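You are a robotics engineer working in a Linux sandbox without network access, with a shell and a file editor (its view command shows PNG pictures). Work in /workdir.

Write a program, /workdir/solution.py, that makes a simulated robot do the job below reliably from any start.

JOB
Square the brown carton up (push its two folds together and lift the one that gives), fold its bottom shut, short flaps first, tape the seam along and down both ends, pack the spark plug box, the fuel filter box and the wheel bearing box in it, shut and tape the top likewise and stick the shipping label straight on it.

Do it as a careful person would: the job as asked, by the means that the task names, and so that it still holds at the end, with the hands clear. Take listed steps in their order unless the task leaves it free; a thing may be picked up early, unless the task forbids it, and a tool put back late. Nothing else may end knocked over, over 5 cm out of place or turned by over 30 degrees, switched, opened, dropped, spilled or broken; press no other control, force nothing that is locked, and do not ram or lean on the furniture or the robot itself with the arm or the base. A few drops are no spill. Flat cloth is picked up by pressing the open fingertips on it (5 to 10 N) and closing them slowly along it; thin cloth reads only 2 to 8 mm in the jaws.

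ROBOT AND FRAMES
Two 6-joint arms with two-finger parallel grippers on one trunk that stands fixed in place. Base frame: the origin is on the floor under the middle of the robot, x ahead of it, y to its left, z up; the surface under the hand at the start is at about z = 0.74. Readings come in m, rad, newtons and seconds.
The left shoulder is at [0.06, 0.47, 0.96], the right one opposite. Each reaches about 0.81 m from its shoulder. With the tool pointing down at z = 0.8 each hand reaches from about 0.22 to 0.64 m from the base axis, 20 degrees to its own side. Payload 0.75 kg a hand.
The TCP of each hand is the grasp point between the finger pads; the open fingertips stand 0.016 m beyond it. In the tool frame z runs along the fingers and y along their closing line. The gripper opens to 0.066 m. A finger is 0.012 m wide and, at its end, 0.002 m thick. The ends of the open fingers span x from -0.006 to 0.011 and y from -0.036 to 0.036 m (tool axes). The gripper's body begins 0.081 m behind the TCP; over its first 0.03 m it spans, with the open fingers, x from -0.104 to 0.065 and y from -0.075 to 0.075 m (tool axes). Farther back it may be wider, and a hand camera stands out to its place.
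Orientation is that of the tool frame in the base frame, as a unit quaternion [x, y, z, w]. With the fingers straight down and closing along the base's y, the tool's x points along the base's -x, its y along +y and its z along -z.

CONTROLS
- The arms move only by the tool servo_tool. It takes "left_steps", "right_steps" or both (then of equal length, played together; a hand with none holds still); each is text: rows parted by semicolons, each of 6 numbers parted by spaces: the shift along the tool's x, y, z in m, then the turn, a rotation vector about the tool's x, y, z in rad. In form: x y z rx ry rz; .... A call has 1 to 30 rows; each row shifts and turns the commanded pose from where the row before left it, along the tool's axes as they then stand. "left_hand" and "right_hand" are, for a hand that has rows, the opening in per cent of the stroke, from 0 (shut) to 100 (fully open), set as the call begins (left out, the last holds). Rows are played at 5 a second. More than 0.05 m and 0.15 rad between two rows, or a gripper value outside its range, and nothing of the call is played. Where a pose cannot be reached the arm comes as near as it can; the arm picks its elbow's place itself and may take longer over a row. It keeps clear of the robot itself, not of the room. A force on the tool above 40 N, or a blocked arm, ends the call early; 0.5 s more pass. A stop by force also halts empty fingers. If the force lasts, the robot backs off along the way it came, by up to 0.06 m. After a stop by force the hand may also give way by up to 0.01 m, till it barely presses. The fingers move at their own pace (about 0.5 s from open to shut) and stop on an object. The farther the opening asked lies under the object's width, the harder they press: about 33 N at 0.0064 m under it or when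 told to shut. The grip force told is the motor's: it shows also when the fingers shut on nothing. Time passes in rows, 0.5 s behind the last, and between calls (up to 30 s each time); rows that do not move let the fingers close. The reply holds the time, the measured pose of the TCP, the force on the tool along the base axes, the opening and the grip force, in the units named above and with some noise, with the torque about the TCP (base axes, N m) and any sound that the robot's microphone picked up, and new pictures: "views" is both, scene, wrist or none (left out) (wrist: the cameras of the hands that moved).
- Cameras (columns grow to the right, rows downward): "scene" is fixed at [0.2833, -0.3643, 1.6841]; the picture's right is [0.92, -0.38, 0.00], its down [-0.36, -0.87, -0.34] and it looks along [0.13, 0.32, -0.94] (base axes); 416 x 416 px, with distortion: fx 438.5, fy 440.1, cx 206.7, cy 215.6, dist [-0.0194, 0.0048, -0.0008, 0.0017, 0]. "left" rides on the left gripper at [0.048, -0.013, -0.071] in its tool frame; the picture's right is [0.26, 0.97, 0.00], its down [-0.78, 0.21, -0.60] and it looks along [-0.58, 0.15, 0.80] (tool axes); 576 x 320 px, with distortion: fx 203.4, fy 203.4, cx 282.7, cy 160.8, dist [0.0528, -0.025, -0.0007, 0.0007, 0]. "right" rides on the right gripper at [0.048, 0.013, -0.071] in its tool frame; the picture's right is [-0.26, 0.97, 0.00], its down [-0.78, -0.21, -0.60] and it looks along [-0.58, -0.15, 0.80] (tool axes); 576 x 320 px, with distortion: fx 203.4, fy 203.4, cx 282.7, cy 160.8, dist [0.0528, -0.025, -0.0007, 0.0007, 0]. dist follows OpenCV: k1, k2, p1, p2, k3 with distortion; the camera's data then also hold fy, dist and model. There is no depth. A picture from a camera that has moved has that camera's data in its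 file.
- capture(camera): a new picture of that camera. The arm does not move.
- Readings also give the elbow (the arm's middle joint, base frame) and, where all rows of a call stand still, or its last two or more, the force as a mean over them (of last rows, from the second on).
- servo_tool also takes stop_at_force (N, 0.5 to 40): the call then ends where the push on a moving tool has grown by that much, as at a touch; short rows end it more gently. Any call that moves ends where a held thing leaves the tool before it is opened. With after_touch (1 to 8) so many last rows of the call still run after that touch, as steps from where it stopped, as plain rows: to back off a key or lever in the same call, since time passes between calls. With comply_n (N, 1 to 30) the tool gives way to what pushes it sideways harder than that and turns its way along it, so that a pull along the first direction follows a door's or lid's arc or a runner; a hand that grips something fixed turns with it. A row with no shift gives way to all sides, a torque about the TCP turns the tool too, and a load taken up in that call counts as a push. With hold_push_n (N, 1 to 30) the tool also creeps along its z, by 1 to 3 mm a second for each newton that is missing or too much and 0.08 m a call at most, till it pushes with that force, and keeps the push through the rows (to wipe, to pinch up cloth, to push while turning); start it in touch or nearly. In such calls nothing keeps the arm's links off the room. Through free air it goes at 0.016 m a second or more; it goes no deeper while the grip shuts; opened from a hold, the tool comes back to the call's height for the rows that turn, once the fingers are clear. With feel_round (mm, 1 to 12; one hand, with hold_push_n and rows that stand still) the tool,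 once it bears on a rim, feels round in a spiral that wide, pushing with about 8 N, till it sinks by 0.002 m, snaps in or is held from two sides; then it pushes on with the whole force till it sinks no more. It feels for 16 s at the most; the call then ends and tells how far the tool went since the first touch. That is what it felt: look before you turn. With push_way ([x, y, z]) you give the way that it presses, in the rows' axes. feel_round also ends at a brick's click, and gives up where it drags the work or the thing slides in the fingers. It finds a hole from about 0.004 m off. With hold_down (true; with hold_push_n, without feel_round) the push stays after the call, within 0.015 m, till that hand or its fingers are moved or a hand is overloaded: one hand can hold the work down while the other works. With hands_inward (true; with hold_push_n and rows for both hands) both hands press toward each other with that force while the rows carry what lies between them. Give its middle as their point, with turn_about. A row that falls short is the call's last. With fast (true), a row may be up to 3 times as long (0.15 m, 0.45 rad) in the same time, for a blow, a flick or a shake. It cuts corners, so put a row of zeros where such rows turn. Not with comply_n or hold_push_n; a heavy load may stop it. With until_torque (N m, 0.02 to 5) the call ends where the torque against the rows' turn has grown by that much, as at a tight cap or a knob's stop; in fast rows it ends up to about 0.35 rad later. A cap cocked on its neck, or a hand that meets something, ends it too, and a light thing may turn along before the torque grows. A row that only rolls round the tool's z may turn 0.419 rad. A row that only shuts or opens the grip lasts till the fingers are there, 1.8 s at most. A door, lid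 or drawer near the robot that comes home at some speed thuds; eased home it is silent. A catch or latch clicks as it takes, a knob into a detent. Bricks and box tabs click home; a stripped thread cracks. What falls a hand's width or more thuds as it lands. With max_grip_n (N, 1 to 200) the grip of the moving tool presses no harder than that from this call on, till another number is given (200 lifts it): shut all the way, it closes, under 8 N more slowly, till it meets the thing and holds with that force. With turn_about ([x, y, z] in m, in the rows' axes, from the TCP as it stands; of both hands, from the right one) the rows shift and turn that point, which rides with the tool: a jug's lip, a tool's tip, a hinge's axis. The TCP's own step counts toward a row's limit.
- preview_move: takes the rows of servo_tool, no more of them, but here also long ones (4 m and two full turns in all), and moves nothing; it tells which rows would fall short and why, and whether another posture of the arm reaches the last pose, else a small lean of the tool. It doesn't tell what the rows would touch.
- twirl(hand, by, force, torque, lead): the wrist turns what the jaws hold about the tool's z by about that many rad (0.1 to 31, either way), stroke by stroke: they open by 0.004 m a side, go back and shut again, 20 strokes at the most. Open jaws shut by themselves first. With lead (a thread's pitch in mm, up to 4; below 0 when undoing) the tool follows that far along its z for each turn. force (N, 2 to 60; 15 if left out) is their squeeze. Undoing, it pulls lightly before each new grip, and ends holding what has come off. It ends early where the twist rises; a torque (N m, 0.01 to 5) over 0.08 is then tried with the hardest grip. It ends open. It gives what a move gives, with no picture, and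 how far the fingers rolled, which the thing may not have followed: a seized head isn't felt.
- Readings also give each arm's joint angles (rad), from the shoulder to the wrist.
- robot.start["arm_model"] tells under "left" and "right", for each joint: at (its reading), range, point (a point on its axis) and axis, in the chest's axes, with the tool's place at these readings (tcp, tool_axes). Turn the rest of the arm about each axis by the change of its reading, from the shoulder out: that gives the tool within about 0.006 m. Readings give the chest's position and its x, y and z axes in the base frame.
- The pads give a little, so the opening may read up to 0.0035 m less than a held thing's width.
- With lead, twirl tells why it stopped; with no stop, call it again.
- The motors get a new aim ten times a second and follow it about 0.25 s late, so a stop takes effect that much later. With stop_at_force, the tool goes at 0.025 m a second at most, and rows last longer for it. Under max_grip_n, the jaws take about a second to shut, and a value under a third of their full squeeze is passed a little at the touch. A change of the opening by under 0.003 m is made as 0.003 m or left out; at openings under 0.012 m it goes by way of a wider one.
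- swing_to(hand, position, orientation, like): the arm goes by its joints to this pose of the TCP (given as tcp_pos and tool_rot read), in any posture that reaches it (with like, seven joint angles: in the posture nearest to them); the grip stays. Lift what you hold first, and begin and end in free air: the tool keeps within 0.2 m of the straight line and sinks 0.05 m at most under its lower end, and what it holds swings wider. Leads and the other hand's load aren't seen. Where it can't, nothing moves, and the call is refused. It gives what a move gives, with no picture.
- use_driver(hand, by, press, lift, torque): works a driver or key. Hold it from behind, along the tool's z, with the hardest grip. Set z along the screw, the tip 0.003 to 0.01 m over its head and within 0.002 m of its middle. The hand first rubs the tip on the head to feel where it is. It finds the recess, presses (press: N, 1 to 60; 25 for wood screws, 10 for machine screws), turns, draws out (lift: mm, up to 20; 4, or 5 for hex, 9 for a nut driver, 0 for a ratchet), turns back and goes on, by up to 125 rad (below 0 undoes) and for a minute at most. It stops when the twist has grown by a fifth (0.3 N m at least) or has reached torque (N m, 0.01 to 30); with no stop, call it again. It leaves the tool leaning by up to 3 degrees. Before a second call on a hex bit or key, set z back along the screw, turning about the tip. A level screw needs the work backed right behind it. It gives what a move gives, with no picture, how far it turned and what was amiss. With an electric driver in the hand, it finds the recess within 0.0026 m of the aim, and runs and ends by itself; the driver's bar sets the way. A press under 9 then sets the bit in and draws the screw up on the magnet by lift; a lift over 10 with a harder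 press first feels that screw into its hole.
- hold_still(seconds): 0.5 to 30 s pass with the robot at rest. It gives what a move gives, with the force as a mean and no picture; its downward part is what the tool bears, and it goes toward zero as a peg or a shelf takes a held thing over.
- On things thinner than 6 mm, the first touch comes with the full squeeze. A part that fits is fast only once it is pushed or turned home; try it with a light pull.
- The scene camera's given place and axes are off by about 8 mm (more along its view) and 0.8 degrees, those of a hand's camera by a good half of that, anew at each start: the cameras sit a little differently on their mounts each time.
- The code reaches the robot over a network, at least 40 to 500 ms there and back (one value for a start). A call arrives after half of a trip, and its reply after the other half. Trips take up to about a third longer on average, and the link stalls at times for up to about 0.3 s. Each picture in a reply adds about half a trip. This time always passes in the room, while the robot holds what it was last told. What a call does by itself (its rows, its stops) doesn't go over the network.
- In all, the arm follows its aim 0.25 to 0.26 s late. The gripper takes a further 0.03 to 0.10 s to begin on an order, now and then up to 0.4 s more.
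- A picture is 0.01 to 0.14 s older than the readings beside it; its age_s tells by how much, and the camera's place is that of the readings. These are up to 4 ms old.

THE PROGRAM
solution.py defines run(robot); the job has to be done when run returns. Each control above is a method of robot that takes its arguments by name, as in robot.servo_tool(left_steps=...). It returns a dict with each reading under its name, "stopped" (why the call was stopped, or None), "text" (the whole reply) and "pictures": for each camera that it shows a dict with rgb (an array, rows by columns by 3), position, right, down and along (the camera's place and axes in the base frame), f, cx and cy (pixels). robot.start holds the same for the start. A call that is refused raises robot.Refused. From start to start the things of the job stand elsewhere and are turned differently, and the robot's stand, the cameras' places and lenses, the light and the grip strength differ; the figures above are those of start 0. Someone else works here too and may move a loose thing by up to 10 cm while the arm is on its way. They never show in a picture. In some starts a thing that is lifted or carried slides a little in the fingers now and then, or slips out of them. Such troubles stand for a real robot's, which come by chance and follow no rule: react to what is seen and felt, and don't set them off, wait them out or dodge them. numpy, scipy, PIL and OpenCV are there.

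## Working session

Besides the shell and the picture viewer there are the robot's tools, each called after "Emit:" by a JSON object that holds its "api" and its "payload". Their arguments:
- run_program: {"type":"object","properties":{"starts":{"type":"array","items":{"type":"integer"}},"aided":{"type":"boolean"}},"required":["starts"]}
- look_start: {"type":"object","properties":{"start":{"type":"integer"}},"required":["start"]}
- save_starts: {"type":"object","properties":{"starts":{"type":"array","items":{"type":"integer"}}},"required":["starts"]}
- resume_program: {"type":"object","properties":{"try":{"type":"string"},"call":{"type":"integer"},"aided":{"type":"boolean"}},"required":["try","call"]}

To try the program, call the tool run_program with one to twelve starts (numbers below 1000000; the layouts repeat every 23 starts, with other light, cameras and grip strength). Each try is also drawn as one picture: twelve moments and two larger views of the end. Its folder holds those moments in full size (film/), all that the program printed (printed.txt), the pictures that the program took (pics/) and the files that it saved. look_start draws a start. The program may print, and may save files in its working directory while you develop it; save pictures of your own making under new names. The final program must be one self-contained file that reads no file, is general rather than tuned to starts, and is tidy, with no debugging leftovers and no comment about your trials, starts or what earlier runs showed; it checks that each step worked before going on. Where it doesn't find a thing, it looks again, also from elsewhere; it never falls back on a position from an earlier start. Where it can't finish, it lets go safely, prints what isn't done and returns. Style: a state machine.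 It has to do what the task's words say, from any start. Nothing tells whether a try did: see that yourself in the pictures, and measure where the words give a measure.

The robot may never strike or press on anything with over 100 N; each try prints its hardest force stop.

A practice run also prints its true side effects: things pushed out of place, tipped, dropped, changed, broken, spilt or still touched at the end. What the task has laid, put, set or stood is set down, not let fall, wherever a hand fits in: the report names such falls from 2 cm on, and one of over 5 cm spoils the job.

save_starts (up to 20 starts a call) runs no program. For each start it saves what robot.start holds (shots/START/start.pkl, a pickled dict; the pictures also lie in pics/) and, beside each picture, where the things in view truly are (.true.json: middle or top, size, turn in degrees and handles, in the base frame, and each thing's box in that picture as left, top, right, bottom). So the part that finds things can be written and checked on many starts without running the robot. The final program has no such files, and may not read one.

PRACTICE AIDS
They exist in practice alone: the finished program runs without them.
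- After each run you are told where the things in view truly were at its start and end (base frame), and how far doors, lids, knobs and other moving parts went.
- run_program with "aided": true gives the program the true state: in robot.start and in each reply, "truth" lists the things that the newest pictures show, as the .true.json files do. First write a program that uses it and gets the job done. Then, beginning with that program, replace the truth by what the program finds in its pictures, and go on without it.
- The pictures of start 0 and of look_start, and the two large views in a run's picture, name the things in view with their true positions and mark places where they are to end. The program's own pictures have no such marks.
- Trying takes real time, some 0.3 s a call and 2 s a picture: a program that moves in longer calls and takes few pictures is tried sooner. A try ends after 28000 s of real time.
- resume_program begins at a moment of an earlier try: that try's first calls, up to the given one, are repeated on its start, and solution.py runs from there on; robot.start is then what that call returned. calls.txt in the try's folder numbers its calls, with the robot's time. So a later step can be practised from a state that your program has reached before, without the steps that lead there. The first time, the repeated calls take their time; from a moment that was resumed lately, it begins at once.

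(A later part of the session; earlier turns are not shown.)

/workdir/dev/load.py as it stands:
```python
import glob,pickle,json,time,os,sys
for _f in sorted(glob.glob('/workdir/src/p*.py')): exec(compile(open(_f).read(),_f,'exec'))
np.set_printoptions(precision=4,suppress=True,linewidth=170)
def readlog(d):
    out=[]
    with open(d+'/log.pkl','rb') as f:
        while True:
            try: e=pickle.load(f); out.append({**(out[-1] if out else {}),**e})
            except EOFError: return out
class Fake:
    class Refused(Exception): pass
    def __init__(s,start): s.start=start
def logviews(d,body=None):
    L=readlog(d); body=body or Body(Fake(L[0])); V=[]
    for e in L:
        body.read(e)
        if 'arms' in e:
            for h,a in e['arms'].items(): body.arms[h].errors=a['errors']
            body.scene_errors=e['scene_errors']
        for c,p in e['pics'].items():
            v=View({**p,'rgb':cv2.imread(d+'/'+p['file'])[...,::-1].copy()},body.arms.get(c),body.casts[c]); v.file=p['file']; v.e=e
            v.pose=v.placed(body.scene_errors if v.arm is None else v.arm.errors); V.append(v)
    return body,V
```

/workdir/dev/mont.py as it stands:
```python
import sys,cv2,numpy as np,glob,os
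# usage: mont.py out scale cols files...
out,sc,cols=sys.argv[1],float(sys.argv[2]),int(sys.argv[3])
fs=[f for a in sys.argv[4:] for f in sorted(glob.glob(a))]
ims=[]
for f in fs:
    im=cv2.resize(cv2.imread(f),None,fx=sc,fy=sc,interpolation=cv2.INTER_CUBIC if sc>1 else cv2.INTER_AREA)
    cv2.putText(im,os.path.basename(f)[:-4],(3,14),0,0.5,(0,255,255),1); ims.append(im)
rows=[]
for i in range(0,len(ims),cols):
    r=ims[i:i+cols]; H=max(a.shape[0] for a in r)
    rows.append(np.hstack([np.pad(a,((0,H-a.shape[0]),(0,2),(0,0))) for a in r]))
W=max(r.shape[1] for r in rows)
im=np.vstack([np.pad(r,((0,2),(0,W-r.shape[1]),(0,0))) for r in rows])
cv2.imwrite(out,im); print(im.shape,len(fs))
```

```bash
cd /workdir; grep -v "stops so" runs/120_start98/log.txt | sed -n '/== fold_short top/,$p' | cut -c1-190 | sed -E 's/, /,/g' | head -90
```

```text
== fold_short top call 440 t668
 448 fit carton ok v3 0.79/254 d0,0.2 [343,16,792] h22.9 [2,0,-1,-64,-61] TRUE [337,19,792] h22.9 s2.5 Bb90 Bt-62 Ft-64 Lb90 Rb90
 461 fit carton ok v3 0.87/415 d2,0.2 [343,18,792] h22.7 [3,89,87,-62,-61] TRUE [338,21,792] h23.2 s1.8 Bb90 Bt-62 Fb90 Ft-64 Lb90 Lt88 Rt88
== fold_long top call 462 t696
 471 fit carton ok v3 0.87/437 d0,0.0 [343,18,792] h22.7 [3,89,87,-61,-61] TRUE [338,20,792] h23.5 s1.6 Bb90 Bt-62 Fb90 Ft-64 Lt88 Rb90 Rt88
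 482 fit carton ok v2 0.75/313 d6,0.5 [340,23,792] h23.1 [3,91,89,82,88] TRUE [334,25,792] h23.2 s2.7 Bt90 Ft90 Lt90 Rt90
 488 fit carton ok v3 0.89/486 d0,0.5 [340,23,792] h23.6 [2,96,88,45,44] TRUE [334,26,792] h23.5 s2.4 Bb90 Bt44 Ft43 Lb90 Lt88 Rt89
== place top call 489 t730
 497 fit carton ok v3 0.82/257 d2,0.0 [338,22,792] h23.6 [4,97,83,44,44] TRUE [334,26,792] h23.5 s2.4 Bb90 Bt44 Fb90 Ft43 Lb90 Lt88 Rt89
 508 fit carton ok v3 0.74/508 d5,0.8 [424,69,792] h43.3 [1,90,80,46,46] TRUE [417,72,792] h43.2 s2.6 Bb90 Bt44 Ft43 Lb90 Lt88 Rt89
== place top call 509 t757
== fold_long top call 509 t757
 518 fit carton ok v3 0.78/336 d1,0.2 [423,68,792] h43.5 [2,90,94,44,44] TRUE [417,72,792] h43.2 s2.6 Bb90 Bt44 Ft43 Lb90 Lt88 Rt89
 530 fit carton ok v2 0.78/357 d3,0.8 [421,71,792] h44.3 [1,90,89,89,89] TRUE [414,74,792] h44.1 s2.2 Bt90 Ft90 Lt90 Rt90
== fetch_gun top call 531 t786
 534 fit tape g ok v2 0.80/104 d6,2.4 [636,327,775] h2.1 TRUE [482,377,775] y4
 538 fit tape g ok v2 0.55/114 d6,2.1 [636,333,775] h4.3 TRUE [482,377,775] y4
 545 gauge [0,0,0] [-0.2,0.0,0.1] [] TRUE [-9,7,-2] [2.0,0.4,0.6]
== tape top call 547 t812
 550 gauge [0,1,4] [-0.2,-1.1,-0.0] [] TRUE [-2,3,8] [-0.4,-0.4,0.3]
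 551 aim [1,-1,-1] [-0.0,0.1,0.0] TRUE [-2,1,4] [-0.2,0.7,-0.0]
 552 roll [-0.134,0.035,-44.0] T [-136,5,30] lean -45 ax [2,1] r [-2,0,-3] dw0.0
 552 exp a hand is held up by s: l[-1,1,-8] F[0,-2,-1]
 555 roll [-0.125,0.014,-44.0] T [-130,6,16] lean -44 ax [0,-1] r [-2,0,-3] dw0.0
  #556 heard: rip
 556 roll [-0.125,0.014,-44.0,4.5] T [-129,7,16] lean -44 ax [0,-1] r [-2,0,-3] dw0.1
 557 roll [-0.125,0.024,-47.0,4.5,1.0] T [-129,5,23] lean -46 ax [-1,-2] r [-2,0,-3] dw0.6
  #558 heard: rip
 558 roll [-0.125,0.035,-50.0,4.5,1.0] T [-129,6,34] lean -48 ax [-1,-2] r [-2,0,-3] dw1.0
 559 roll [-0.125,0.045,-53.0,4.5,1.0] T [-129,5,45] lean -52 ax [0,-1] r [-2,0,-3] dw1.3
 560 roll [-0.125,0.052,-52.0,2.0,1.0] T [-120,6,64] lean -54 ax [0,-1] r [-2,0,-3] dw1.3
 561 roll [-0.123,0.073,-34.0,0.5,1.0] T [-115,6,86] lean -38 ax [0,-1] r [-2,0,-3] dw0.7
 562 roll [-0.106,0.072,-12.0,1.5,0.0] T [-92,6,79] lean -16 ax [0,-1] r [-2,0,-3] dw0.0
  #563 heard: rip
 563 roll [-0.099,0.064,-8.0,1.5,-10.0] T [-98,8,66] lean -8 ax [-1,-1] r [-2,0,-3] dw0.0
  #564 heard: rip
 564 roll [-0.085,0.064,-8.0,1.0,-10.0] T [-88,10,66] lean -7 ax [-2,-1] r [-2,0,-3] dw0.0
  #569 heard: rip,rip,rip,rip,rip
  #570 heard: rip
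 570 roll [0.1,0.064,20.0,1.0,-7.0] T [108,11,64] lean 17 ax [0,-1] r [1,0,-1] dw0.0
 577 roll [0.125,0.04,89.0,-4.0] T [120,9,55] lean 89 ax [-1,-1] r [-1,-1,-3] dw0.0
 578 exp the roller has left it: l[-2,-4,11] F[2,4,0]
 578 roll [0.125,0.038,89.0,-6.0,-1.0] T [120,8,56] lean 89 ax [-1,-1] r [-1,-1,-3] dw0.0
 579 exp the roller has left it: l[1,-5,11] F[-6,3,6]
 579 roll [0.125,0.026,89.0,-6.0,-1.0] T [120,6,55] lean 93 ax [-1,-2] r [-1,-1,-3] dw0.0
 580 exp the roller has left it: l[1,-4,12] F[-5,4,7]
 580 roll [0.125,0.014,89.0,-6.0,-1.0] T [121,6,55] lean 96 ax [-1,-2] r [-1,-1,-3] dw0.4
 581 exp the roller has left it: l[5,7,22] F[11,4,-1]
TROUBLE tape top call 581 the roller has left its way ['p8_job.py",line 111,in tape','p8_job.py",line 49,in roll','p1_core.py",line 475,in expect']
TRUE [414,74,792] h44.1 s2.2 Bt90 Ft90 Lt90 Rt90
== return_gun top call 586 t896
  #587 heard: snap
 588 gauge [0,1,7] [-0.1,-2.0,-0.0] [] TRUE [-7,4,16] [0.1,-2.4,-0.8]
== check_seam top call 597 t918
 601 fit carton ok v3 0.68/524 d1,0.1 [420,70,792] h44.5 [1,90,89,89,89] TRUE [414,74,792] h44.1 s2.2 Bt90 Ft90 Lt90 Rt90
  tape l ....##########--- legs ['#--------------################.']
  tape r ##############... legs ['################################']
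 605 fit carton ok v3 0.69/495 d0,0.4 [420,70,792] h44.1 [1,90,89,89,89] TRUE [414,74,792] h44.1 s2.2 Bt90 Ft90 Lt90 Rt90
  tape l ...###########--- legs ['---------------#################']
  tape r ##############... legs ['################################']
TROUBLE check_seam top call 605 the tape does not cover the seam and both ends ['p8_job.py",line 165,in check_seam']
TRUE [414,74,792] h44.1 s2.2 Bt90 Ft90 Lt90 Rt90
== find_carton top call 614 t935
== place top call 619 t952
== fold_long top call 619 t952
 628 fit carton ok v3 0.62/379 d0,0.1 [421,71,792] h44.1 [1,89,85,72,75] TRUE [414,74,792] h44.1 s2.2 Bt90 Ft90 Lt90 Rt90
 638 fit carton ok v2 0.62/407 d0,0.3 [421,70,792] h44.4 [1,90,89,101,79] TRUE [414,74,792] h44.1 s2.2 Bt90 Ft90 Lt90 Rt90
TROUBLE fold_long top call 638 a long flap got away from the fingers ['p7_carton.py",line 312,in fold_long']
TRUE [414,74,792] h44.1 s2.2 Bt90 Ft90 Lt90 Rt90
== find_carton top call 647 t990
== place top call 652 t1006
 661 fit carton ok v3 0.74/318 d3,0.0 [417,69,792] h43.8 [4,88,87,-15,55] TRUE [414,74,792] h44.1 s2.2 Bb90 Bt90 Ft90 Lt90 Rt90
 665 exp the carton slipped fro: l[-2,-2,1] F[-10,14,5] r[-5,1,-7] F[14,-6,-11]
 672 fit carton ok v3 0.64/494 d2,0.0 [347,24,792] h24.0 [2,90,82,-16,56] TRUE [343,28,792] h23.9 s2.5 Bt90 Ft90 Lt90 Rt90
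== place top call 673 t1039
== fold_long top call 673 t1039
 682 fit carton ok v3 0.57/332 d2,0.2 [348,25,792] h23.8 [2,92,77,-12,55] TRUE [343,28,792] h23.9 s2.5 Bt90 Ft90 Lt90 Rt90
 693 fit carton ok v2 0.61/313 d1,0.5 [349,24,792] h24.2 [2,90,89,100,81] TRUE [343,28,792] h23.9 s2.5 Bt90 Ft90 Lt90 Rt90
 699 fit carton ok v3 0.69/528 d1,0.4 [348,24,792] h23.9 [2,87,88,31,55] TRUE [343,28,792] h23.9 s2.5 Bt90 Ft90 Lt90 Rt90
== place top call 700 t1074
 709 fit carton ok v3 0.77/247 d3,0.0 [345,23,792] h23.9 [3,88,86,31,56] TRUE [343,28,792] h23.9 s2.5 Bt90 Ft90 Lt90 Rt90
 720 fit carton ok v3 0.66/584 d7,0.0 [425,71,792] h42.5 [0,76,78,33,55] TRUE [418,72,792] h42.8 s1.9 Bt90 Ft90 Lt90 Rt90
== place top call 721 t1102
== fold_long top call 721 t1102
END t1108 wall 1402 calls 722 undone 2
```

```bash
cd /workdir; grep -v "stops so" runs/120_start92/log.txt | sed -n '/== fold_long bottom/,/== stand_up top/p' | cut -c1-190 | sed -E 's/, /,/g' | head -70; grep -E "TROUBLE|END" runs/120_start92/log.txt | cut -c1-200
```

```text
== fold_long bottom call 132 t190
 139 fit carton ok v3 0.74/417 d3,1.3 [373,36,865] h36.2 [-1,87,89,-18,-20] TRUE [374,33,866] h35.2 s-0.8 Bb-20 Fb-20 Lb88 Rb88
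 151 fit carton ok v2 0.81/248 d2,1.9 [376,37,865] h38.1 [-2,90,89,88,88] TRUE [375,36,866] h36.7 s1.4 Bb90 Fb90 Lb90 Rb90
 157 fit carton ok v3 0.84/400 d5,1.9 [374,41,865] h40.1 [-3,88,88,50,49] TRUE [373,40,866] h38.3 s1.7 Bb51 Fb52 Lb89 Rb89
== place bottom call 158 t220
 165 fit carton ok v3 0.78/370 d1,0.8 [373,41,865] h39.3 [-3,86,88,63,51] TRUE [373,40,866] h38.5 s1.9 Bb51 Fb52 Lb89 Rb89
 176 fit carton ok v3 0.79/455 d3,0.6 [377,37,865] h34.6 [-1,84,86,52,51] TRUE [378,36,866] h33.3 s1.9 Bb51 Fb52 Lb89 Rb89
== place bottom call 177 t246
== fold_long bottom call 177 t246
 184 fit carton ok v3 0.61/188 d3,1.0 [380,36,865] h33.6 [-2,93,95,50,52] TRUE [378,36,866] h33.5 s2.1 Bb51 Fb52 Lb89 Rb89
 196 fit carton ok v2 0.80/255 d1,1.3 [380,35,865] h34.9 [-3,90,89,88,88] TRUE [380,34,866] h33.3 s2.4 Bb90 Fb90 Lb90 Rb90
== fetch_gun bottom call 197 t271
 200 fit tape g ok v2 0.67/226 d2,0.6 [642,277,775] h0.4 TRUE [501,325,775] y0
 205 fit tape g ok v2 0.72/283 d1,0.3 [640,278,775] h0.1 TRUE [501,325,775] y0
 210 gauge [0,0,-1] [-0.3,0.1,0.4] [] TRUE [3,-2,-2] [2.0,0.4,0.7]
  #211 stopped in row 8 (left hand): the held thing left the tool; the commanded pose is now the measured one
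TROUBLE fetch_gun bottom call 211 the move was stopped: stopped in row 8 (left hand): the held thing left the tool; the commanded pose is now the measured one ['p8_job.py",line 36,in fetch
TRUE [380,34,866] h33.3 s2.4 Bb89 Fb89 Lb90 Rb90
== fetch_gun bottom call 217 t296
 220 fit tape g NO v2 0.31/353 d8,1.9 [634,296,774] h2.4 TRUE [496,326,775] y-4
 220 fit tape g ok v2 0.78/353 d13,3.1 [633,269,774] h-3.8 TRUE [496,326,775] y-4
 225 fit tape g ok v2 0.66/289 d3,0.3 [631,270,774] h-3.6 TRUE [496,326,775] y-4
 230 gauge [0,0,0] [-0.4,0.1,0.3] [] TRUE [3,-2,-2] [1.8,0.9,0.5]
== tape bottom call 232 t319
 235 gauge [0,1,-2] [-0.2,0.5,-0.0] [] TRUE [-3,2,-4] [1.1,1.5,0.1]
 236 aim [1,-1,0] [-0.0,0.1,0.0] TRUE [-4,-1,-3] [1.3,1.0,-0.2]
 237 roll [-0.134,0.035,-49.0] T [-135,-1,34] lean -49 ax [2,1] r [-1,0,6] dw0.0
 241 roll [-0.125,0.006,-49.0] T [-128,-2,11] lean -49 ax [2,0] r [-1,0,7] dw0.0
  #242 heard: rip
 242 roll [-0.125,0.006,-49.0,4.5] T [-123,-1,13] lean -51 ax [1,0] r [0,0,7] dw0.0
  #243 heard: rip
 243 roll [-0.125,0.019,-52.0,4.5,1.0] T [-122,-2,27] lean -54 ax [1,0] r [0,0,7] dw0.0
 244 roll [-0.125,0.032,-55.0,4.5,1.0] T [-122,-3,38] lean -56 ax [1,0] r [0,0,7] dw0.0
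 245 roll [-0.125,0.045,-58.0,4.5,1.0] T [-118,0,55] lean -61 ax [0,0] r [0,0,7] dw0.0
 246 roll [-0.125,0.052,-57.0,2.0,1.0] T [-120,-3,63] lean -59 ax [1,0] r [0,0,7] dw0.0
 247 roll [-0.123,0.073,-34.0,0.5,1.0] T [-121,-3,82] lean -35 ax [2,0] r [0,0,7] dw0.0
 248 roll [-0.106,0.072,-12.0,1.5,0.0] T [-100,-1,78] lean -14 ax [-1,-1] r [0,0,7] dw0.0
  #249 heard: rip
 249 roll [-0.099,0.064,-8.0,1.5,-10.0] T [-97,-4,71] lean -8 ax [1,-1] r [0,0,7] dw0.0
 250 roll [-0.085,0.064,-8.0,1.0,-10.0] T [-89,-1,70] lean -7 ax [0,-1] r [0,-1,6] dw0.0
  #255 heard: rip,rip,rip,rip,rip
  #256 heard: rip,rip
 256 roll [0.1,0.064,20.0,1.0,-7.0] T [103,-3,71] lean 18 ax [1,-1] r [-2,-1,5] dw0.0
 263 roll [0.125,0.04,89.0,-4.0] T [120,-3,47] lean 89 ax [1,-1] r [-3,0,4] dw0.0
 264 roll [0.125,0.038,89.0,-6.0,-1.0] T [118,-3,45] lean 89 ax [1,-1] r [-3,0,4] dw0.0
 265 exp the roller has left it: l[-7,-10,-2] F[-1,2,1]
 265 roll [0.125,0.026,89.0,-6.0,-1.0] T [113,-4,28] lean 89 ax [1,0] r [-3,0,4] dw0.0
 266 exp the roller has left it: l[-8,-12,-2] F[-10,4,1]
 266 roll [0.125,0.006,89.0,-6.0,-1.0] T [112,-2,9] lean 89 ax [2,0] r [-2,-1,4] dw0.0
 267 roll [0.125,0.018,48.0,-2.5,0.0] T [114,-2,24] lean 50 ax [1,0] r [-3,0,4] dw0.0
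 268 roll [0.125,0.018,42.0,-2.5,0.0] T [112,-1,27] lean 44 ax [1,0] r [-3,0,4] dw0.0
 269 roll [0.125,0.018,36.0,-2.5,0.0] T [111,-4,25] lean 38 ax [1,-1] r [-3,0,4] dw0.0
 270 roll [0.125,0.018,30.0,-2.5,0.0] T [111,-4,26] lean 32 ax [1,-1] r [-3,0,4] dw0.0
 271 roll [0.125,0.018,24.0,-2.5,0.0] T [113,-5,23] lean 26 ax [1,-1] r [-3,0,4] dw0.0
  #272 heard: snap
 272 roll [0.125,0.018,18.0,-2.5,0.0] T [115,-5,23] lean 20 ax [1,-1] r [-3,0,4] dw0.0
 273 roll [0.15,0.02,23.0] T [150,-4,24] lean 22 ax [1,-1] r [-3,0,4] dw0.0
 274 roll [0.17,0.09,35.0] T [169,-2,94] lean 35 ax [1,-1] r [-3,0,4] dw0.0
== return_gun bottom call 274 t409
 276 gauge [0,0,-2] [-0.1,0.6,-0.0] [] TRUE [-1,-4,-6] [1.2,1.1,-0.9]
== check_seam bottom call 285 t429
 289 fit carton ok v3 0.73/473 d19,2.3 [363,28,865] h37.2 [-4,90,89,88,88] TRUE [362,26,866] h36.1 s2.2 Bb86 Fb86 Lb90 Rb90
  tape l ....##########--- legs ['--------------------------------']
  tape r ##############... legs ['###################-------------']
 293 fit carton ok v3 0.72/446 d0,0.3 [362,28,865] h37.5 [-4,90,89,88,88] TRUE [362,26,866] h36.1 s2.2 Bb86 Fb86 Lb90 Rb90
  tape l ...###########--- legs ['--------------------------------']
  tape r ##############... legs ['####################------------']
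TROUBLE check_seam bottom call 293 the tape does not cover the seam and both ends ['p8_job.py",line 165,in check_seam']
TRUE [362,26,866] h36.1 s2.2 Bb86 Fb86 Lb90 Rb90
== find_carton bottom call 302 t448
TROUBLE fetch_gun bottom call 211 the move was stopped: stopped in row 8 (left hand): the held thing left the tool; the commanded pose is now the measured one ['p8_job.py", line 36, in fetch_gun', 'p1
TROUBLE check_seam bottom call 293 the tape does not cover the seam and both ends ['p8_job.py", line 165, in check_seam']
TROUBLE fetch_box top call 493 the move was stopped: stopped in row 4 (right hand): the held thing left the tool; the commanded pose is now the measured one ['p8_job.py", line 255, in fetch_box', 'p1_
END t1244 wall 1618 calls 844 undone 0
```

```bash
cd /workdir; sed -n 120,527p src/p1_core.py
```

```text
    """Pose of the TCP that puts the middle of the fingertips at p."""
    return Pose(p, R).back(TIP)


def lattice(low, high, step=0.02):
    axes = [np.linspace(a, b, math.ceil((b - a) / step) + 1) for a, b in zip(low, high)]
    return np.stack(np.meshgrid(*axes, indexing="ij"), -1).reshape(-1, 3)


def finger_points(width):
    """Points on the edges of both fingers, in the tool frame."""
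    return np.array([(x, side * (width / 2 + y), TIP - 0.071 * t)
                     for t in np.linspace(0, 1, 8) for side in (1, -1)
                     for x in (-0.002 - 0.022 * t, 0.010 + 0.02 * t) for y in (0, 0.002 + 0.025 * t)])


HAND_BODY = np.vstack([lattice((-0.03, -0.075, -0.105), (0.03, 0.075, -0.075)),
                       lattice((0.04, -0.027, -0.09), (0.064, 0.027, -0.066)),
                       lattice((-0.11, -0.022, -0.14), (-0.06, 0.022, -0.09)),
                       lattice((-0.033, -0.033, -0.23), (0.033, 0.033, -0.105), 0.033)])


# ---------------------------------------------------------------- arms

class Arm:
    """Kinematics of one arm, with the errors that the survey finds in its readings."""

    LIMITS = np.array([[-3.054, 3.054], [-1.815, 1.2217], [0.45, 3.106],
                       [-3.054, 3.054], [-1.83, 2.199], [-3.054, 3.054]])
    UPPER, FORE, HAND = vec(0.0596, 0, 0.3), 0.3, 0.1998
    SOFTNESS = vec(0.38, 0.205, 0.17, 0.68, 0.3, 3.5) * DEG        # per N m
    push = np.zeros(3)                                             # force that is to be exerted ...
    probe = TIP * Z                                                # ... by this point of the tool frame
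    load = (0.0, np.zeros(3))                                      # mass and centre of what the hand carries

    def __init__(self, name):
        self.name = name
        self.side = 1 if name == "left" else -1
        self.shoulder = vec(0.06, 0.47 * self.side, 0.96)
        self.errors = np.zeros(18)        # joint zeros, place of the base, seat of the camera
        self.q = self.goal = self.sent = None
        self.width = STROKE
        self.drift = np.zeros(6)          # what the model of sag and friction misses
        self.slack = np.zeros(6)          # side of its friction that each joint rests on
        self.seat = None                  # pose of the hand's camera in the tool frame
        self.held = None                  # the thing in the fingers

    def chain(self, q):
        """Nominal tool pose, and a point and the direction of each joint's axis."""
        s = -self.side
        R0 = rz(s * q[0])
        R1 = R0 @ ry(q[1])
        R2 = R1 @ ry(q[2])
        R3 = R2 @ rz(s * q[3])
        R4 = R3 @ ry(q[4])
        elbow = self.shoulder + R1 @ self.UPPER
        wrist = elbow + R2[:, 2] * self.FORE
        tool = Pose(wrist + R4[:, 2] * self.HAND, R4 @ rz(s * q[5]))
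        points = np.array([self.shoulder, self.shoulder, elbow, wrist, wrist, wrist])
        axes = np.array([s * Z, R0[:, 1], R0[:, 1], s * R2[:, 2], R3[:, 1], s * R4[:, 2]])
        return tool, points, axes

    def base(self, errors):
        R = turn(errors[9:12])
        return Pose(self.shoulder + errors[6:9] - R @ self.shoulder, R)

    def fk(self, q, errors=None):
        errors = self.errors if errors is None else errors
        return self.base(errors) @ self.chain(q + errors[:6])[0]

    @property
    def wrist(self):
        """The way that the wrist is bent: 1 or -1."""
        return 1 if self.goal is None or self.goal[4] > 0 else -1

    def ik(self, pose, wrist=None):
        """Joint readings that put the tool at the pose, or None."""
        q = self.solve(self.base(self.errors).inv() @ pose, wrist or self.wrist)
        return None if q is None else q - self.errors[:6]

    def solve(self, pose, wrist):
        s = -self.side
        w = pose.p - pose.R[:, 2] * self.HAND - self.shoulder
        upper, crook = np.linalg.norm(self.UPPER), math.atan2(self.UPPER[0], self.UPPER[2])
        c = (w @ w - upper ** 2 - self.FORE ** 2) / (2 * upper * self.FORE)
        if abs(c) > 1:
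            return None
        bend, swing = math.acos(c), math.atan2(w[1], w[0])
        lean = (math.atan2(math.hypot(w[0], w[1]), w[2]) - crook
                - math.atan2(self.FORE * math.sin(bend), upper + self.FORE * c))
        M = (rz(swing) @ ry(lean + bend + crook)).T @ pose.R
        return vec(s * swing, lean, bend + crook, s * math.atan2(wrist * M[1, 2], wrist * M[0, 2]),
                   wrist * math.acos(min(1.0, max(-1.0, M[2, 2]))), s * math.atan2(wrist * M[2, 1], -wrist * M[2, 0]))

    def room(self, pose, wrist=None):
        """Angle left before the nearest joint stop or a straight wrist; below 0 if the pose is out of reach."""
        q = self.ik(pose, wrist)
        if q is None:
            return -1.0
        return min(abs(q[4]) - 0.12, *(q - self.LIMITS[:, 0]), *(self.LIMITS[:, 1] - q))

    def posture(self, pose, wrist):
        if self.room(pose, wrist) < 0:
            raise Trouble(f"the {self.name} arm cannot reach {pose.p.round(3)}")
        return self.ik(pose, wrist)

    def bulk(self, q, width=None):
        """Points on the hand and its load, then on the axis of the forearm, with the radius at each."""
        tool, joints, _ = self.chain(q + self.errors[:6])
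        hand = np.vstack([HAND_BODY, finger_points(self.width if width is None else width)]
                         + ([self.held.hold @ self.held.cloud] if self.held else []))
        points = self.base(self.errors) @ np.vstack([tool @ hand, np.linspace(joints[2], joints[3], 10)])
        return points, np.r_[np.zeros(len(hand)), 0.062, 0.058, 0.045, np.full(7, 0.035)]

    def give(self, q):
        """Sag and friction band of each joint, in rad."""
        tool, points, axes = self.chain(q)
        elbow, wrist = points[2], points[3]
        load = np.zeros(6)
        for mass, centre, borne in ((0.8, 0.3 * self.shoulder + 0.7 * elbow, 2),
                                    (0.73, 0.38 * elbow + 0.62 * wrist, 3),
                                    (0.72, wrist + tool.R @ vec(-0.01, 0, 0.069), 6)):
            moments = np.cross(centre - points[:borne], -9.81 * mass * Z)
            load[:borne] += (moments * axes[:borne]).sum(1)
        sag = vec(0, 0.205, 0.103, 0.8, 0.7, 0) * DEG * load
        for point, force in ((self.probe, self.push), (self.load[1], 9.81 * self.load[0] * Z)):
            moments = -(np.cross(tool @ point - points, force) * axes).sum(1)
            sag, load = sag + self.SOFTNESS * moments, load + moments
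        return sag, vec(0.18, 0.68 + 0.07 * abs(load[1]) + 0.05 * max(0, load[1] - 8), 0.5, 0.17, 0.3, 0.27) * DEG

    def command(self, q):
        """Nominal pose to ask for, so that the joints come to rest at q."""
        self.slack = np.clip(self.slack + (q - self.goal) / (0.25 * DEG), -1, 1)
        self.goal = q
        sag, band = self.give(q)
        return self.chain(q - sag + band * self.slack + self.drift)[0]

    @property
    def pose(self):
        return self.fk(self.q)

    @property
    def target(self):
        return self.fk(self.goal)

    @property
    def miss(self):
        return self.pose.gap(self.target)[0]


# ---------------------------------------------------------------- cameras

class View:
    """One picture with the pose of its camera."""

    def __init__(self, picture, arm=None, cast=(0, 0, 0)):
        self.rgb = np.asarray(picture["rgb"])
        self.cast = cast                  # of brightness, red against green and green against blue, as logarithms
        self.focal = vec(picture["f"], picture.get("fy", picture["f"]))
        self.centre = vec(picture["cx"], picture["cy"])
        self.dist = np.asarray(picture.get("dist", np.zeros(5)), float)
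        u, _, v = np.linalg.svd(np.column_stack([picture[k] for k in ("right", "down", "along")]))
        self.told = self.pose = Pose(picture["position"], u @ v)
        self.arm = arm
        if arm is not None:
            self.q, self.width = arm.q.copy(), arm.width
            self.seat = arm.seat = arm.chain(self.q)[0].inv() @ self.told

    def placed(self, errors):
        if self.arm is None:
            return self.told @ nudge(errors)
        return self.arm.fk(self.q, errors) @ self.seat @ nudge(errors[12:])

    def project(self, points):
        """Pixels of the points; those behind or far beside the camera land outside the picture."""
        local = (np.asarray(points, float).reshape(-1, 3) - self.pose.p) @ self.pose.R
        x, y = (local[:, :2] / np.maximum(local[:, 2:], 1e-4)).T
        r2 = np.minimum(x * x + y * y, 3.0)
        k1, k2, p1, p2, k3 = self.dist
        gain = 1 + r2 * (k1 + r2 * (k2 + r2 * k3))
        uv = np.column_stack([x * gain + 2 * p1 * x * y + p2 * (r2 + 2 * x * x),
                              y * gain + 2 * p2 * x * y + p1 * (r2 + 2 * y * y)])
        uv[local[:, 2] < 0.005] = -1e4
        return np.clip(uv * self.focal + self.centre, -1e4, 1e4)

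    def sights(self, uv):
        """Unit rays through the pixels, in the camera's frame."""
        K = np.array([[self.focal[0], 0, self.centre[0]], [0, self.focal[1], self.centre[1]], [0, 0, 1]])
        n = cv2.undistortPoints(np.asarray(uv, float).reshape(-1, 1, 2), K, self.dist).reshape(-1, 2)
        rays = np.column_stack([n, np.ones(len(n))])
        return rays / np.linalg.norm(rays, axis=1, keepdims=True)

    def on_level(self, uv, z):
        rays = self.sights(uv) @ self.pose.R.T
        return self.pose.p + rays * ((z - self.pose.p[2]) / rays[:, 2:])

    def shows(self, uv, margin=3):
        return ((uv > margin) & (uv < vec(*self.rgb.shape[1::-1]) - margin)).all(-1)

    @cached_property
    def smooth(self):
        return cv2.GaussianBlur(self.rgb.astype(np.float32), (0, 0), 1.0) + 4

    @property
    def tints(self):
        """Logarithms of the brightness and of the ratios of red to green and of green to blue."""
        r, g, b = np.moveaxis(np.log(self.smooth), 2, 0)
        return np.stack([g, r - g, g - b], -1) - np.float32(self.cast)

    @cached_property
    def colours(self):
        light, rg, gb = np.moveaxis(self.tints, 2, 0)
        tests = {RED: (rg > 0.45) & (rg > gb + 0.25), ORANGE: (rg > 0.15) & (gb > 0.75),
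                 GREEN: (rg < -0.33) & (gb > 0.15), BLUE: (rg < -0.15) & (gb < -0.25),
                 TAN: (rg > 0.03) & (gb > 0.15), MAT: (rg < -0.075) & (abs(gb - 0.09) < 0.17) & (light > 3.8),
                 WHITE: (abs(rg) < 0.09) & (abs(gb) < 0.14) & (light > 4.85)}
        return (np.select(list(tests.values()), list(tests)) * (light > 3.4)).astype(np.uint8)

    @cached_property
    def slopes(self):
        """Slopes of the three colour channels, along the rows and down the columns."""
        return [cv2.Sobel(np.log(self.smooth + 30), cv2.CV_32F, i, 1 - i) / 8 for i in (1, 0)]


def pick(image, uv, how=cv2.INTER_LINEAR):
    """What the image holds at the pixels, which come as rows of pixels."""
    uv = uv.astype(np.float32)
    return cv2.remap(image, uv[..., 0], uv[..., 1], how)


# ---------------------------------------------------------------- motion

class Body:
    """Moves the arms along paths of true tool poses and takes pictures."""

    ROW = 0.2

    def __init__(self, robot):
        self.robot = robot
        self.left, self.right = Arm("left"), Arm("right")
        self.arms = {"left": self.left, "right": self.right}
        self.scene_errors = np.zeros(6)
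        self.casts = {camera: np.zeros(3) for camera in ("scene", "left", "right")}
        self.heard = []
        self.read(robot.start)
        for arm in self.arms.values():
            self.reset(arm)

    def read(self, reply):
        for line in reply.get("text", "").splitlines():
            if line.startswith("heard:"):
                self.heard += [sound.strip() for sound in line[6:].split(",")]
        for name, arm in self.arms.items():
            if name + "_tcp_pos" not in reply:
                continue
            arm.width = float(reply[name + "_grip_width"])
            arm.force = np.array(reply[name + "_ft_force"], float)
            arm.q = np.delete(np.array(reply[name + "_joint angles"], float), 2)
        return reply

    def call(self, control, **arguments):
        try:
            return self.read(getattr(self.robot, control)(**arguments))
        except self.robot.Refused as refusal:
            raise Refusal(f"{control} was refused: {refusal}")

    @staticmethod
    def reset(arm):
        arm.drift, arm.slack, arm.push = np.zeros(6), np.zeros(6), np.zeros(3)
        arm.goal = arm.q.copy()
        arm.sent = arm.command(arm.goal)

    def look(self, camera):
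        picture = self.call("capture", camera=camera)
        picture = picture["pictures"][camera] if "pictures" in picture else picture
        view = View(picture, self.arms.get(camera), self.casts[camera])
        view.pose = view.placed(self.scene_errors if view.arm is None else view.arm.errors)
        return view

    def swing(self, arm, q):
        """Goes by the joints, in free air. This also fixes where the commanded pose is."""
        before, arm.goal = (arm.goal, arm.slack), arm.q.copy()
        asked = arm.command(q)
        try:
            reply = self.call("swing_to", hand=arm.name, position=asked.p.tolist(),
                              orientation=Rotation.from_matrix(asked.R).as_quat().tolist(),
                              like=np.insert(q, 2, 0.0).tolist())
        except Refusal:
            arm.goal, arm.slack = before
            raise
        arm.sent = asked
        self.check(reply, [arm])

    def check(self, reply, arms):
        if reply.get("stopped"):
            for arm in arms:
                self.reset(arm)
            raise (Lost if "left the tool" in reply["stopped"] else Trouble)(f"the move was stopped: {reply['stopped']}")

    def play(self, joints, push=None, **options):
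        """Plays rows of joint readings; joints maps each moving arm to its rows, push to its force at their end or at each."""
        count = len(next(iter(joints.values())))
        ramps = {arm: force if np.ndim(force) == 2 else np.linspace(arm.push, force, count + 1)[1:]
                 for arm, force in (push or {}).items()}
        joints = {**{arm: [arm.goal] * count for arm in ramps}, **joints}
        rows = {arm: [] for arm in joints}
        for n, stations in enumerate(zip(*joints.values())):
            steps = {}
            for arm, q in zip(joints, stations):
                if arm in ramps:
                    arm.push = ramps[arm][n]
                asked = arm.command(q)
                steps[arm], arm.sent = arm.sent.inv() @ asked, asked
            gaps = np.array([Pose().gap(step) for step in steps.values()])
            parts = max(1, math.ceil((gaps / (0.049, 0.148)).max()))
            for arm, step in steps.items():
                spin = rotvec(step.R) / parts
                rows[arm] += [np.r_[turn(-i * spin) @ step.p / parts, spin] for i in range(parts)]
        for first in range(0, len(next(iter(rows.values()))), 30):
            texts = {arm.name + "_steps": "; ".join(" ".join(f"{v:.6f}" for v in row) for row in part[first:first + 30])
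                     for arm, part in rows.items()}
            self.check(self.call("servo_tool", views="none", **texts, **options), joints)

    def move(self, paths, speed=0.12, spin=0.5, push=None, **options):
        """Follows straight lines through the poses; paths maps each moving arm to as many of them."""
        paths = {arm: [path] if isinstance(path, Pose) else list(path) for arm, path in paths.items()}
        joints = {arm: [] for arm in paths}
        last = {arm: arm.target for arm in paths}
        arrivals = [0]
        for goals in zip(*paths.values()):
            gaps = [last[arm].gap(goal) for arm, goal in zip(paths, goals)]
            count = max(1, *(math.ceil(max(d / speed, a / spin) / self.ROW - 1e-6) for d, a in gaps))
            for arm, goal in zip(paths, goals):
                for i in range(1, count + 1):
                    pose = last[arm].toward(goal, i / count)
                    q = arm.ik(pose)
                    if arm.room(pose) < 0 or abs(q - (joints[arm] or [arm.goal])[-1]).max() > 1.0:
                        raise Trouble(f"the {arm.name} arm cannot follow a path near {pose.p.round(3)}")
                    joints[arm].append(q)
                last[arm] = goal
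            arrivals.append(arrivals[-1] + count)
        push = {arm: force if np.ndim(force) == 1 else make_interp_spline(arrivals, [arm.push, *force], 1)(
            np.arange(arrivals[-1]) + 1) for arm, force in (push or {}).items()}
        self.play(joints, push, **options)

    def follow(self, arms, grip, stations, **options):
        """Moves through the poses, and exerts the forces, that grip gives for an arm's side and each station."""
        plans = {arm: [grip(arm.side, *station) for station in stations] for arm in arms}
        self.move({arm: [pose for pose, _ in plan] for arm, plan in plans.items()},
                  push={arm: [force for _, force in plan] for arm, plan in plans.items()}, **options)

    @staticmethod
    def expect(arms, within, trouble):
        """Checks that the hands have got to where they were sent."""
        if any(arm.miss > within for arm in arms):
            raise Trouble(trouble)

    def pause(self, seconds):
        self.call("hold_still", seconds=seconds)

    def sweep(self, routes, **options):
        """Goes straight through joint space; routes maps each moving arm to the postures it passes."""
        for arm in routes:
            arm.drift = np.zeros(6)
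        self.play(self.paced(routes), **options)

    def paced(self, routes):
        """As many rows of joint readings for each arm, from where it is through the postures of its route."""
        timed = {}
        for arm, route in routes.items():
            stops = [arm.goal, *np.reshape(route, (-1, 6))]
            fine = np.vstack([arm.goal] + [np.linspace(a, b, 13)[1:] for a, b in zip(stops, stops[1:])])
            poses = [arm.fk(q) for q in fine]
            gaps = np.column_stack([[a.gap(b) for a, b in zip(poses, poses[1:])], abs(np.diff(fine, axis=0)).max(1)])
            paces = (0.14, 0.5, 0.9) if arm.held else (0.22, 0.68, 1.2)
            timed[arm] = np.r_[0, np.cumsum((gaps / paces).max(1) + 1e-6)], fine
        count = math.ceil(max(times[-1] for times, _ in timed.values()) / self.ROW)
        return {arm: make_interp_spline(times, fine, 1)(np.linspace(0, times[-1], count + 1)[1:])
                for arm, (times, fine) in timed.items()}

    def settle(self, *arms, within=0.0015, tries=3):
        """Takes up what sag and friction have left, in free air."""
        self.expect(arms, 0.011, "a hand is held up by something")
        for _ in range(tries):
            off = [arm for arm in arms if arm.miss > within]
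            if not off:
                return
            for arm in off:
                miss = arm.goal - arm.q
                far = abs(miss) > 0.12 * DEG
                onward = far & (np.sign(miss) * arm.slack > 0.5)
                arm.drift += np.where(onward, 1.0, 0.6 * far) * miss
                arm.slack = np.where(far, np.sign(miss), arm.slack)
            self.play({arm: [arm.goal] for arm in off})

    def press(self, push, rows=4):
        """Changes the force that the fingertips exert where they are."""
        for arm, force in push.items():
            before, sag = arm.push, arm.give(arm.goal)[0]
            arm.push = force
            arm.slack = np.clip(arm.slack + (sag - arm.give(arm.goal)[0]) / (0.25 * DEG), -1, 1)
            arm.push = before
        self.play({arm: [arm.goal] * rows for arm in push}, push)

    def grip(self, arm, width, force=200):
        """Sets the opening and waits for the fingers."""
        self.play({arm: [arm.goal] * 3}, max_grip_n=force,
                  **{arm.name + "_hand": float(np.clip(100 * width / STROKE, 0, 100))})
```

```bash
cd /workdir; for r in 116 120 108 107; do for d in runs/${r}_start*; do echo -n "$(basename $d): "; grep -E "roll \[0.125, 0.04, 89.0, -4.0\]|roll \[0.125, 0.0(06|14), 89" $d/log.txt | sed -E 's/.*T (\[[^]]*\]).*/\1/; s/, /,/g' | tr '\n' ' '; echo; done; done
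```

```text
116_start70: [128,7,43] [128,7,10] 
116_start72: [129,4,41] [130,3,7] [130,3,46] [129,3,22] 
116_start74: [127,2,47] [127,0,14] [126,1,46] [127,-1,21] 
116_start76: [124,-1,44] [123,-1,8] [122,0,45] [121,0,20] 
116_start80: [132,4,45] [132,4,10] [132,0,52] [133,0,21] 
116_start82: [123,-1,41] [121,1,5] 
116_start87: [122,-1,41] [120,-1,8] [121,-5,39] [121,-6,13] 
116_start89: [128,2,44] [127,-1,9] [127,-2,45] [127,-1,19] 
120_start100: [124,-9,45] [124,-10,9] [123,-4,42] [123,-7,15] 
120_start101: [129,-2,46] [128,-4,13] [128,0,43] [129,0,17] 
120_start102: [125,-3,48] [125,-7,12] [124,-3,42] [124,-5,19] 
120_start104: [129,-1,43] [128,-3,9] [128,-2,48] [128,-3,21] 
120_start106: [132,7,42] [130,8,9] 
120_start107: [126,7,42] [124,6,5] [126,3,44] [126,5,15] 
120_start108: [126,8,41] [122,9,10] [125,8,41] [124,6,19] 
120_start109: [127,8,37] [125,10,3] [126,0,44] [126,-4,18] 
120_start92: [120,-3,47] [112,-2,9] [126,-3,44] [126,-4,10] [124,-6,43] [124,-7,15] 
120_start94: [129,4,44] [125,5,11] [129,4,41] [129,5,13] 
120_start96: [125,6,48] [125,6,11] [126,10,45] [125,9,19] 
120_start98: [124,10,44] [122,11,7] [120,9,55] [121,6,55] 
108_start24: 
108_start26: [129,5,43] [129,6,47] [129,3,21] 
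108_start28: [126,4,39] [125,-2,38] [126,-2,14] 
108_start31: [128,-4,43] [125,-5,42] [126,-6,18] 
108_start34: [134,2,44] [134,1,47] [124,-4,61] 
108_start36: [125,3,35] [123,6,42] [123,4,18] 
108_start38: [126,6,42] [126,3,42] [126,1,16] 
108_start39: [125,10,41] [125,11,40] [125,10,19] 
107_start0: [128,4,42] [127,5,47] [127,3,21] 
107_start10: [125,-3,42] [123,-1,39] [123,-4,15] 
107_start14: [131,5,40] [130,2,44] [131,2,18] 
107_start18: [125,5,43] [124,5,45] [125,5,16] 
107_start19: [126,1,44] [125,1,45] [125,1,22] 
107_start4: [125,6,43] [125,8,44] [125,7,20] 
107_start6: [125,18,40] [125,13,40] [126,14,14] 
107_start9: [131,-7,47] [129,-5,48] [129,-4,21] 
```

```bash
cd /workdir; grep -v "stops so" runs/108_start34/log.txt | sed -n '/== tape top/,/== return_gun top/p' | cut -c1-190 | sed -E 's/, /,/g' | tail -22; grep -v "stops so" runs/116_start80/log.txt | sed -n '/== tape top/,/== return_gun top/p' | cut -c1-190 | sed -E 's/, /,/g' | tail -18 | head -9; ls runs/120_start98 | head -80 | tr '\n' ' '
```

```text
 613 roll [-0.125,0.024,-47.0,4.5,1.0] T [-120,-3,23] lean -45 ax [0,0] r [-5,0,-2] dw0.3
  #614 heard: rip
 614 roll [-0.125,0.035,-50.0,4.5,1.0] T [-122,-2,33] lean -48 ax [0,0] r [-5,0,-2] dw0.3
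 615 roll [-0.125,0.045,-53.0,4.5,1.0] T [-121,-2,43] lean -51 ax [0,0] r [-5,0,-2] dw0.3
 616 roll [-0.125,0.052,-52.0,2.0,1.0] T [-116,-2,57] lean -52 ax [0,0] r [-5,0,-2] dw0.3
 617 roll [-0.123,0.073,-34.0,0.5,1.0] T [-119,-3,73] lean -33 ax [-1,-1] r [-5,0,-2] dw0.3
 618 roll [-0.106,0.072,-12.0,1.5,0.0] T [-97,-1,73] lean -13 ax [-1,0] r [-5,0,-2] dw0.0
  #619 heard: rip
 619 roll [-0.099,0.064,-8.0,1.5,-10.0] T [-97,-1,65] lean -7 ax [1,0] r [-5,0,-2] dw0.0
 620 roll [-0.085,0.064,-8.0,1.0,-10.0] T [-90,0,64] lean -5 ax [0,0] r [-5,0,-2] dw0.0
  #621 heard: rip
  #625 heard: rip,rip,rip,rip
  #626 heard: rip,rip
 626 roll [0.1,0.064,20.0,1.0,-7.0] T [109,0,65] lean 19 ax [-1,0] r [-1,-4,-3] dw0.0
 633 roll [0.125,0.04,89.0,-4.0] T [124,-4,61] lean 92 ax [0,-1] r [-3,-1,-3] dw0.0
 634 roll [0.125,0.038,89.0,-6.0,-1.0] T [124,-3,59] lean 92 ax [0,-1] r [-3,-1,-3] dw0.0
 635 exp the roller has left it: l[4,-4,13] F[-8,2,6]
 635 roll [0.125,0.026,89.0,-6.0,-1.0] T [125,-3,57] lean 93 ax [1,-1] r [-3,-1,-3] dw0.0
 636 exp the roller has left it: l[5,-3,16] F[-5,3,8]
TROUBLE tape top call 636 the roller has left its way ['p8_job.py",line 108,in tape','p8_job.py",line 49,in roll','p1_core.py",line 471,in expect']
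TRUE [430,68,792] h42.7 s0.5 Bt90 Ft90 Lt90 Rt90
== return_gun top call 641 t1167
  #513 heard: rip,rip,rip,rip
 514 roll [0.1,0.064,20.0,1.0,-7.0] T [116,3,65] lean 17 ax [0,0] r [-2,-4,-3] dw0.0
  #521 heard: rip
 521 roll [0.125,0.04,89.0,-4.0] T [132,0,52] lean 90 ax [0,0] r [-4,-2,-2] dw0.0
  #522 heard: rip
 522 roll [0.125,0.038,89.0,-6.0,-1.0] T [131,-1,53] lean 90 ax [0,-1] r [-4,-2,-2] dw0.0
  #523 heard: rip
 523 roll [0.125,0.026,89.0,-6.0,-1.0] T [133,0,33] lean 89 ax [0,0] r [-4,-2,-2] dw0.0
 524 roll [0.125,0.014,89.0,-6.0,-1.0] T [133,0,21] lean 89 ax [0,0] r [-4,-2,-2] dw0.0
calls.txt ck_044_make_room.pkl ck_044_square.pkl ck_070_stand_up.pkl ck_091_place.pkl ck_091_splay.pkl ck_110_fold_short.pkl ck_110_place.pkl ck_134_fold_long.pkl ck_159_place.pkl ck_180_fold_long.pkl ck_180_place.pkl ck_201_fetch_gun.pkl ck_218_tape.pkl ck_257_return_gun.pkl ck_269_check_seam.pkl ck_274_lay_down.pkl ck_293_stand_up.pkl ck_293_turn_to_top.pkl ck_315_place.pkl ck_315_splay.pkl ck_336_fetch_box.pkl ck_336_place.pkl ck_350_pack.pkl ck_367_fetch_box.pkl ck_367_place.pkl ck_382_pack.pkl ck_398_fetch_box.pkl ck_398_place.pkl ck_402_free_box.pkl ck_413_fetch_box.pkl ck_425_pack.pkl ck_440_fold_short.pkl ck_440_place.pkl ck_462_fold_long.pkl ck_489_place.pkl ck_509_fold_long.pkl ck_509_place.pkl ck_531_fetch_gun.pkl ck_547_tape.pkl ck_586_return_gun.pkl ck_597_check_seam.pkl ck_614_find_carton.pkl ck_619_fold_long.pkl ck_619_place.pkl ck_647_find_carton.pkl ck_652_place.pkl ck_673_fold_long.pkl ck_673_place.pkl ck_700_place.pkl ck_721_fold_long.pkl ck_721_place.pkl ck_index.txt film film.png log.pkl log.txt p0000_left.png p0000_right.png p0000_scene.png p0003_scene.png p0006_left.png p0007_right.png p0010_left.png p0011_right.png p0014_left.png p0015_right.png p0018_left.png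 p0019_right.png p0022_left.png p0023_right.png p0026_left.png p0027_right.png p0030_left.png p0031_right.png p0034_left.png p0035_right.png p0038_left.png p0039_right.png p0042_left.png 
```

```bash
cd /workdir; cat dev/harness.py | head -90; cat dev/pc.py
```

```text
from load import *
import traceback
class Proxy:
    def __init__(s,robot,n=0):
        s._r=robot; s.start=robot.start; s.Refused=robot.Refused; s.n=n; s.truth={}; s.t0=time.time(); s.clock=0; s.body=None; s.take(robot.start,'start',{})
    def take(s,r,name,kw):
        s.fresh={t['name']:t for t in r.get('truth') or []}; s.truth.update(s.fresh); s.clock=r.get('clock',s.clock); s.last=r
        e={k:v for k,v in r.items() if k!='pictures'}; e.update(call=name,kw=kw,n=s.n,wall=time.time()-s.t0,pics={})
        if s.body: e['arms']={h:dict(goal=a.goal.copy(),errors=a.errors.copy(),sent=a.sent.p.copy(),sentR=a.sent.R.copy(),push=a.push.copy()) for h,a in s.body.arms.items()}; e['scene_errors']=s.body.scene_errors
        for c,p in (r.get('pictures') or {}).items():
            e['pics'][c]={k:v for k,v in p.items() if k!='rgb'}; fn='p%04d_%s.png'%(s.n,c); e['pics'][c]['file']=fn
            cv2.imwrite(fn,p['rgb'][...,::-1])
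        with open('log.pkl','ab') as f: pickle.dump(e,f)
        for line in r.get('text','').split('\n'):
            if not line.startswith(('clock','left','right','chest','pictures','truth','taken')) and line.strip(): say('  #%d %s'%(s.n,line[:200]))
        return r
    def __getattr__(s,name):
        def f(**kw):
            r=getattr(s._r,name)(**kw); s.n+=1; return s.take(r,name,kw)
        return f
_log=[]
def say(*a):
    if not _log: _log.append(open('log.txt','w'))
    print(*a,file=_log[0],flush=True)
class NS: pass
def begin(robot,ck=None):
    if ck is None:
        px=Proxy(robot); body=Body(px); st=NS()
    else:
        body,st,n=pickle.load(open('/workdir/runs/'+ck+'.pkl','rb')); px=Proxy(robot,n); body.robot=px; body.read(robot.start)
    px.body=body; return body,st
def mark(body,st,name):
    px=body.robot; body.robot=None
    pickle.dump((body,st,px.n),open(name+'.pkl','wb')); body.robot=px; say('MARK',name,'call',px.n,'t',px.clock,'wall %.0f'%(time.time()-px.t0))
def rep(body,tag=''):
    px=body.robot; out=[]
    for a in body.arms.values():
        out.append('%s e%s F%s w%.0f'%(a.name[0],np.round((a.pose.p-a.target.p)*1000).astype(int).tolist(),np.round(a.force).astype(int).tolist(),a.width*1000))
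    T=px.fresh; c=''
    for n,t in sorted(T.items()):
        if 'now' in t: w=n.split(); c+=' %s%s:%.0f'%(w[2][0].upper(),w[3][0],t['now'])
    if 'brown carton' in T: t=T['brown carton']; c+=' C%s y%.0f t%s'%(t['centre'],t['yaw'],t['tilt'])
    say('%d %s'%(px.n,tag),*out,'|',c)
def snap(body,tag='',*cams):
    V=[body.look(c) for c in cams or ['scene']]; rep(body,tag); return V
def guarded(f):
    def run(robot):
        try: f(robot)
        except Exception: say(traceback.format_exc()[-900:])
    return run
def peek(b,arm,eye,tgt,low=0.80,keep=None,pitch=-0.3,go=True):
    """put the arm's camera at eye, looking at tgt (a little above the fingers)"""
    if not hasattr(arm,'seat'): arm.seat=b.look(arm.name).seat
    pts=np.vstack([HAND_BODY,finger_points(arm.width)]); best=[]
    for roll in np.arange(0,360,15)*DEG:
        T=Pose(eye,aim(vec(*tgt)-vec(*eye),vec(1,0.01,0.013))@rz(roll)@rx(pitch))@arm.seat.inv(); P=T@pts
        if P[:,2].min()>low and arm.room(T)>0.1 and (keep is None or keep(P)): best.append((abs(arm.ik(T)-arm.goal).max(),roll,T))
    if not best: say('no peek',eye); return None
    T=min(best,key=lambda x:x[0])[2]
    if go: b.sweep({arm:arm.ik(T)}); b.call('hold_still',seconds=0.5); return b.look(arm.name)
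    return T
def cpose(b):
    """true pose of the carton from its walls: x from right wall to left wall, z along the tube (toward the top flaps)"""
    T=b.robot.fresh; g=lambda n:T.get('brown carton '+n)
    return {n:vec(*t['centre']) for n in ('left wall','right wall','back wall') for t in [g(n)] if t},{n:vec(*t['axis']) for n in ('left wall','right wall','back wall') for t in [g(n)] if t}
"""pc.py scale cols RUN:a-b ... : montage of pictures taken in those calls -> v/a.png"""
from rect import *
import subprocess
fs=[]
for spec in sys.argv[3:]:
    run,r=spec.split(':'); a,b=map(int,(r+'-'+r).split('-')[:2]); E=entries(run)
    fs+=['/workdir/runs/%s/%s'%(run,p['file']) for n in range(a,b+1) if n in E for p in E[n].get('pics',{}).values()]
subprocess.run(['python3','/workdir/dev/mont.py','/workdir/v/a.png',sys.argv[1],sys.argv[2]]+fs)
```

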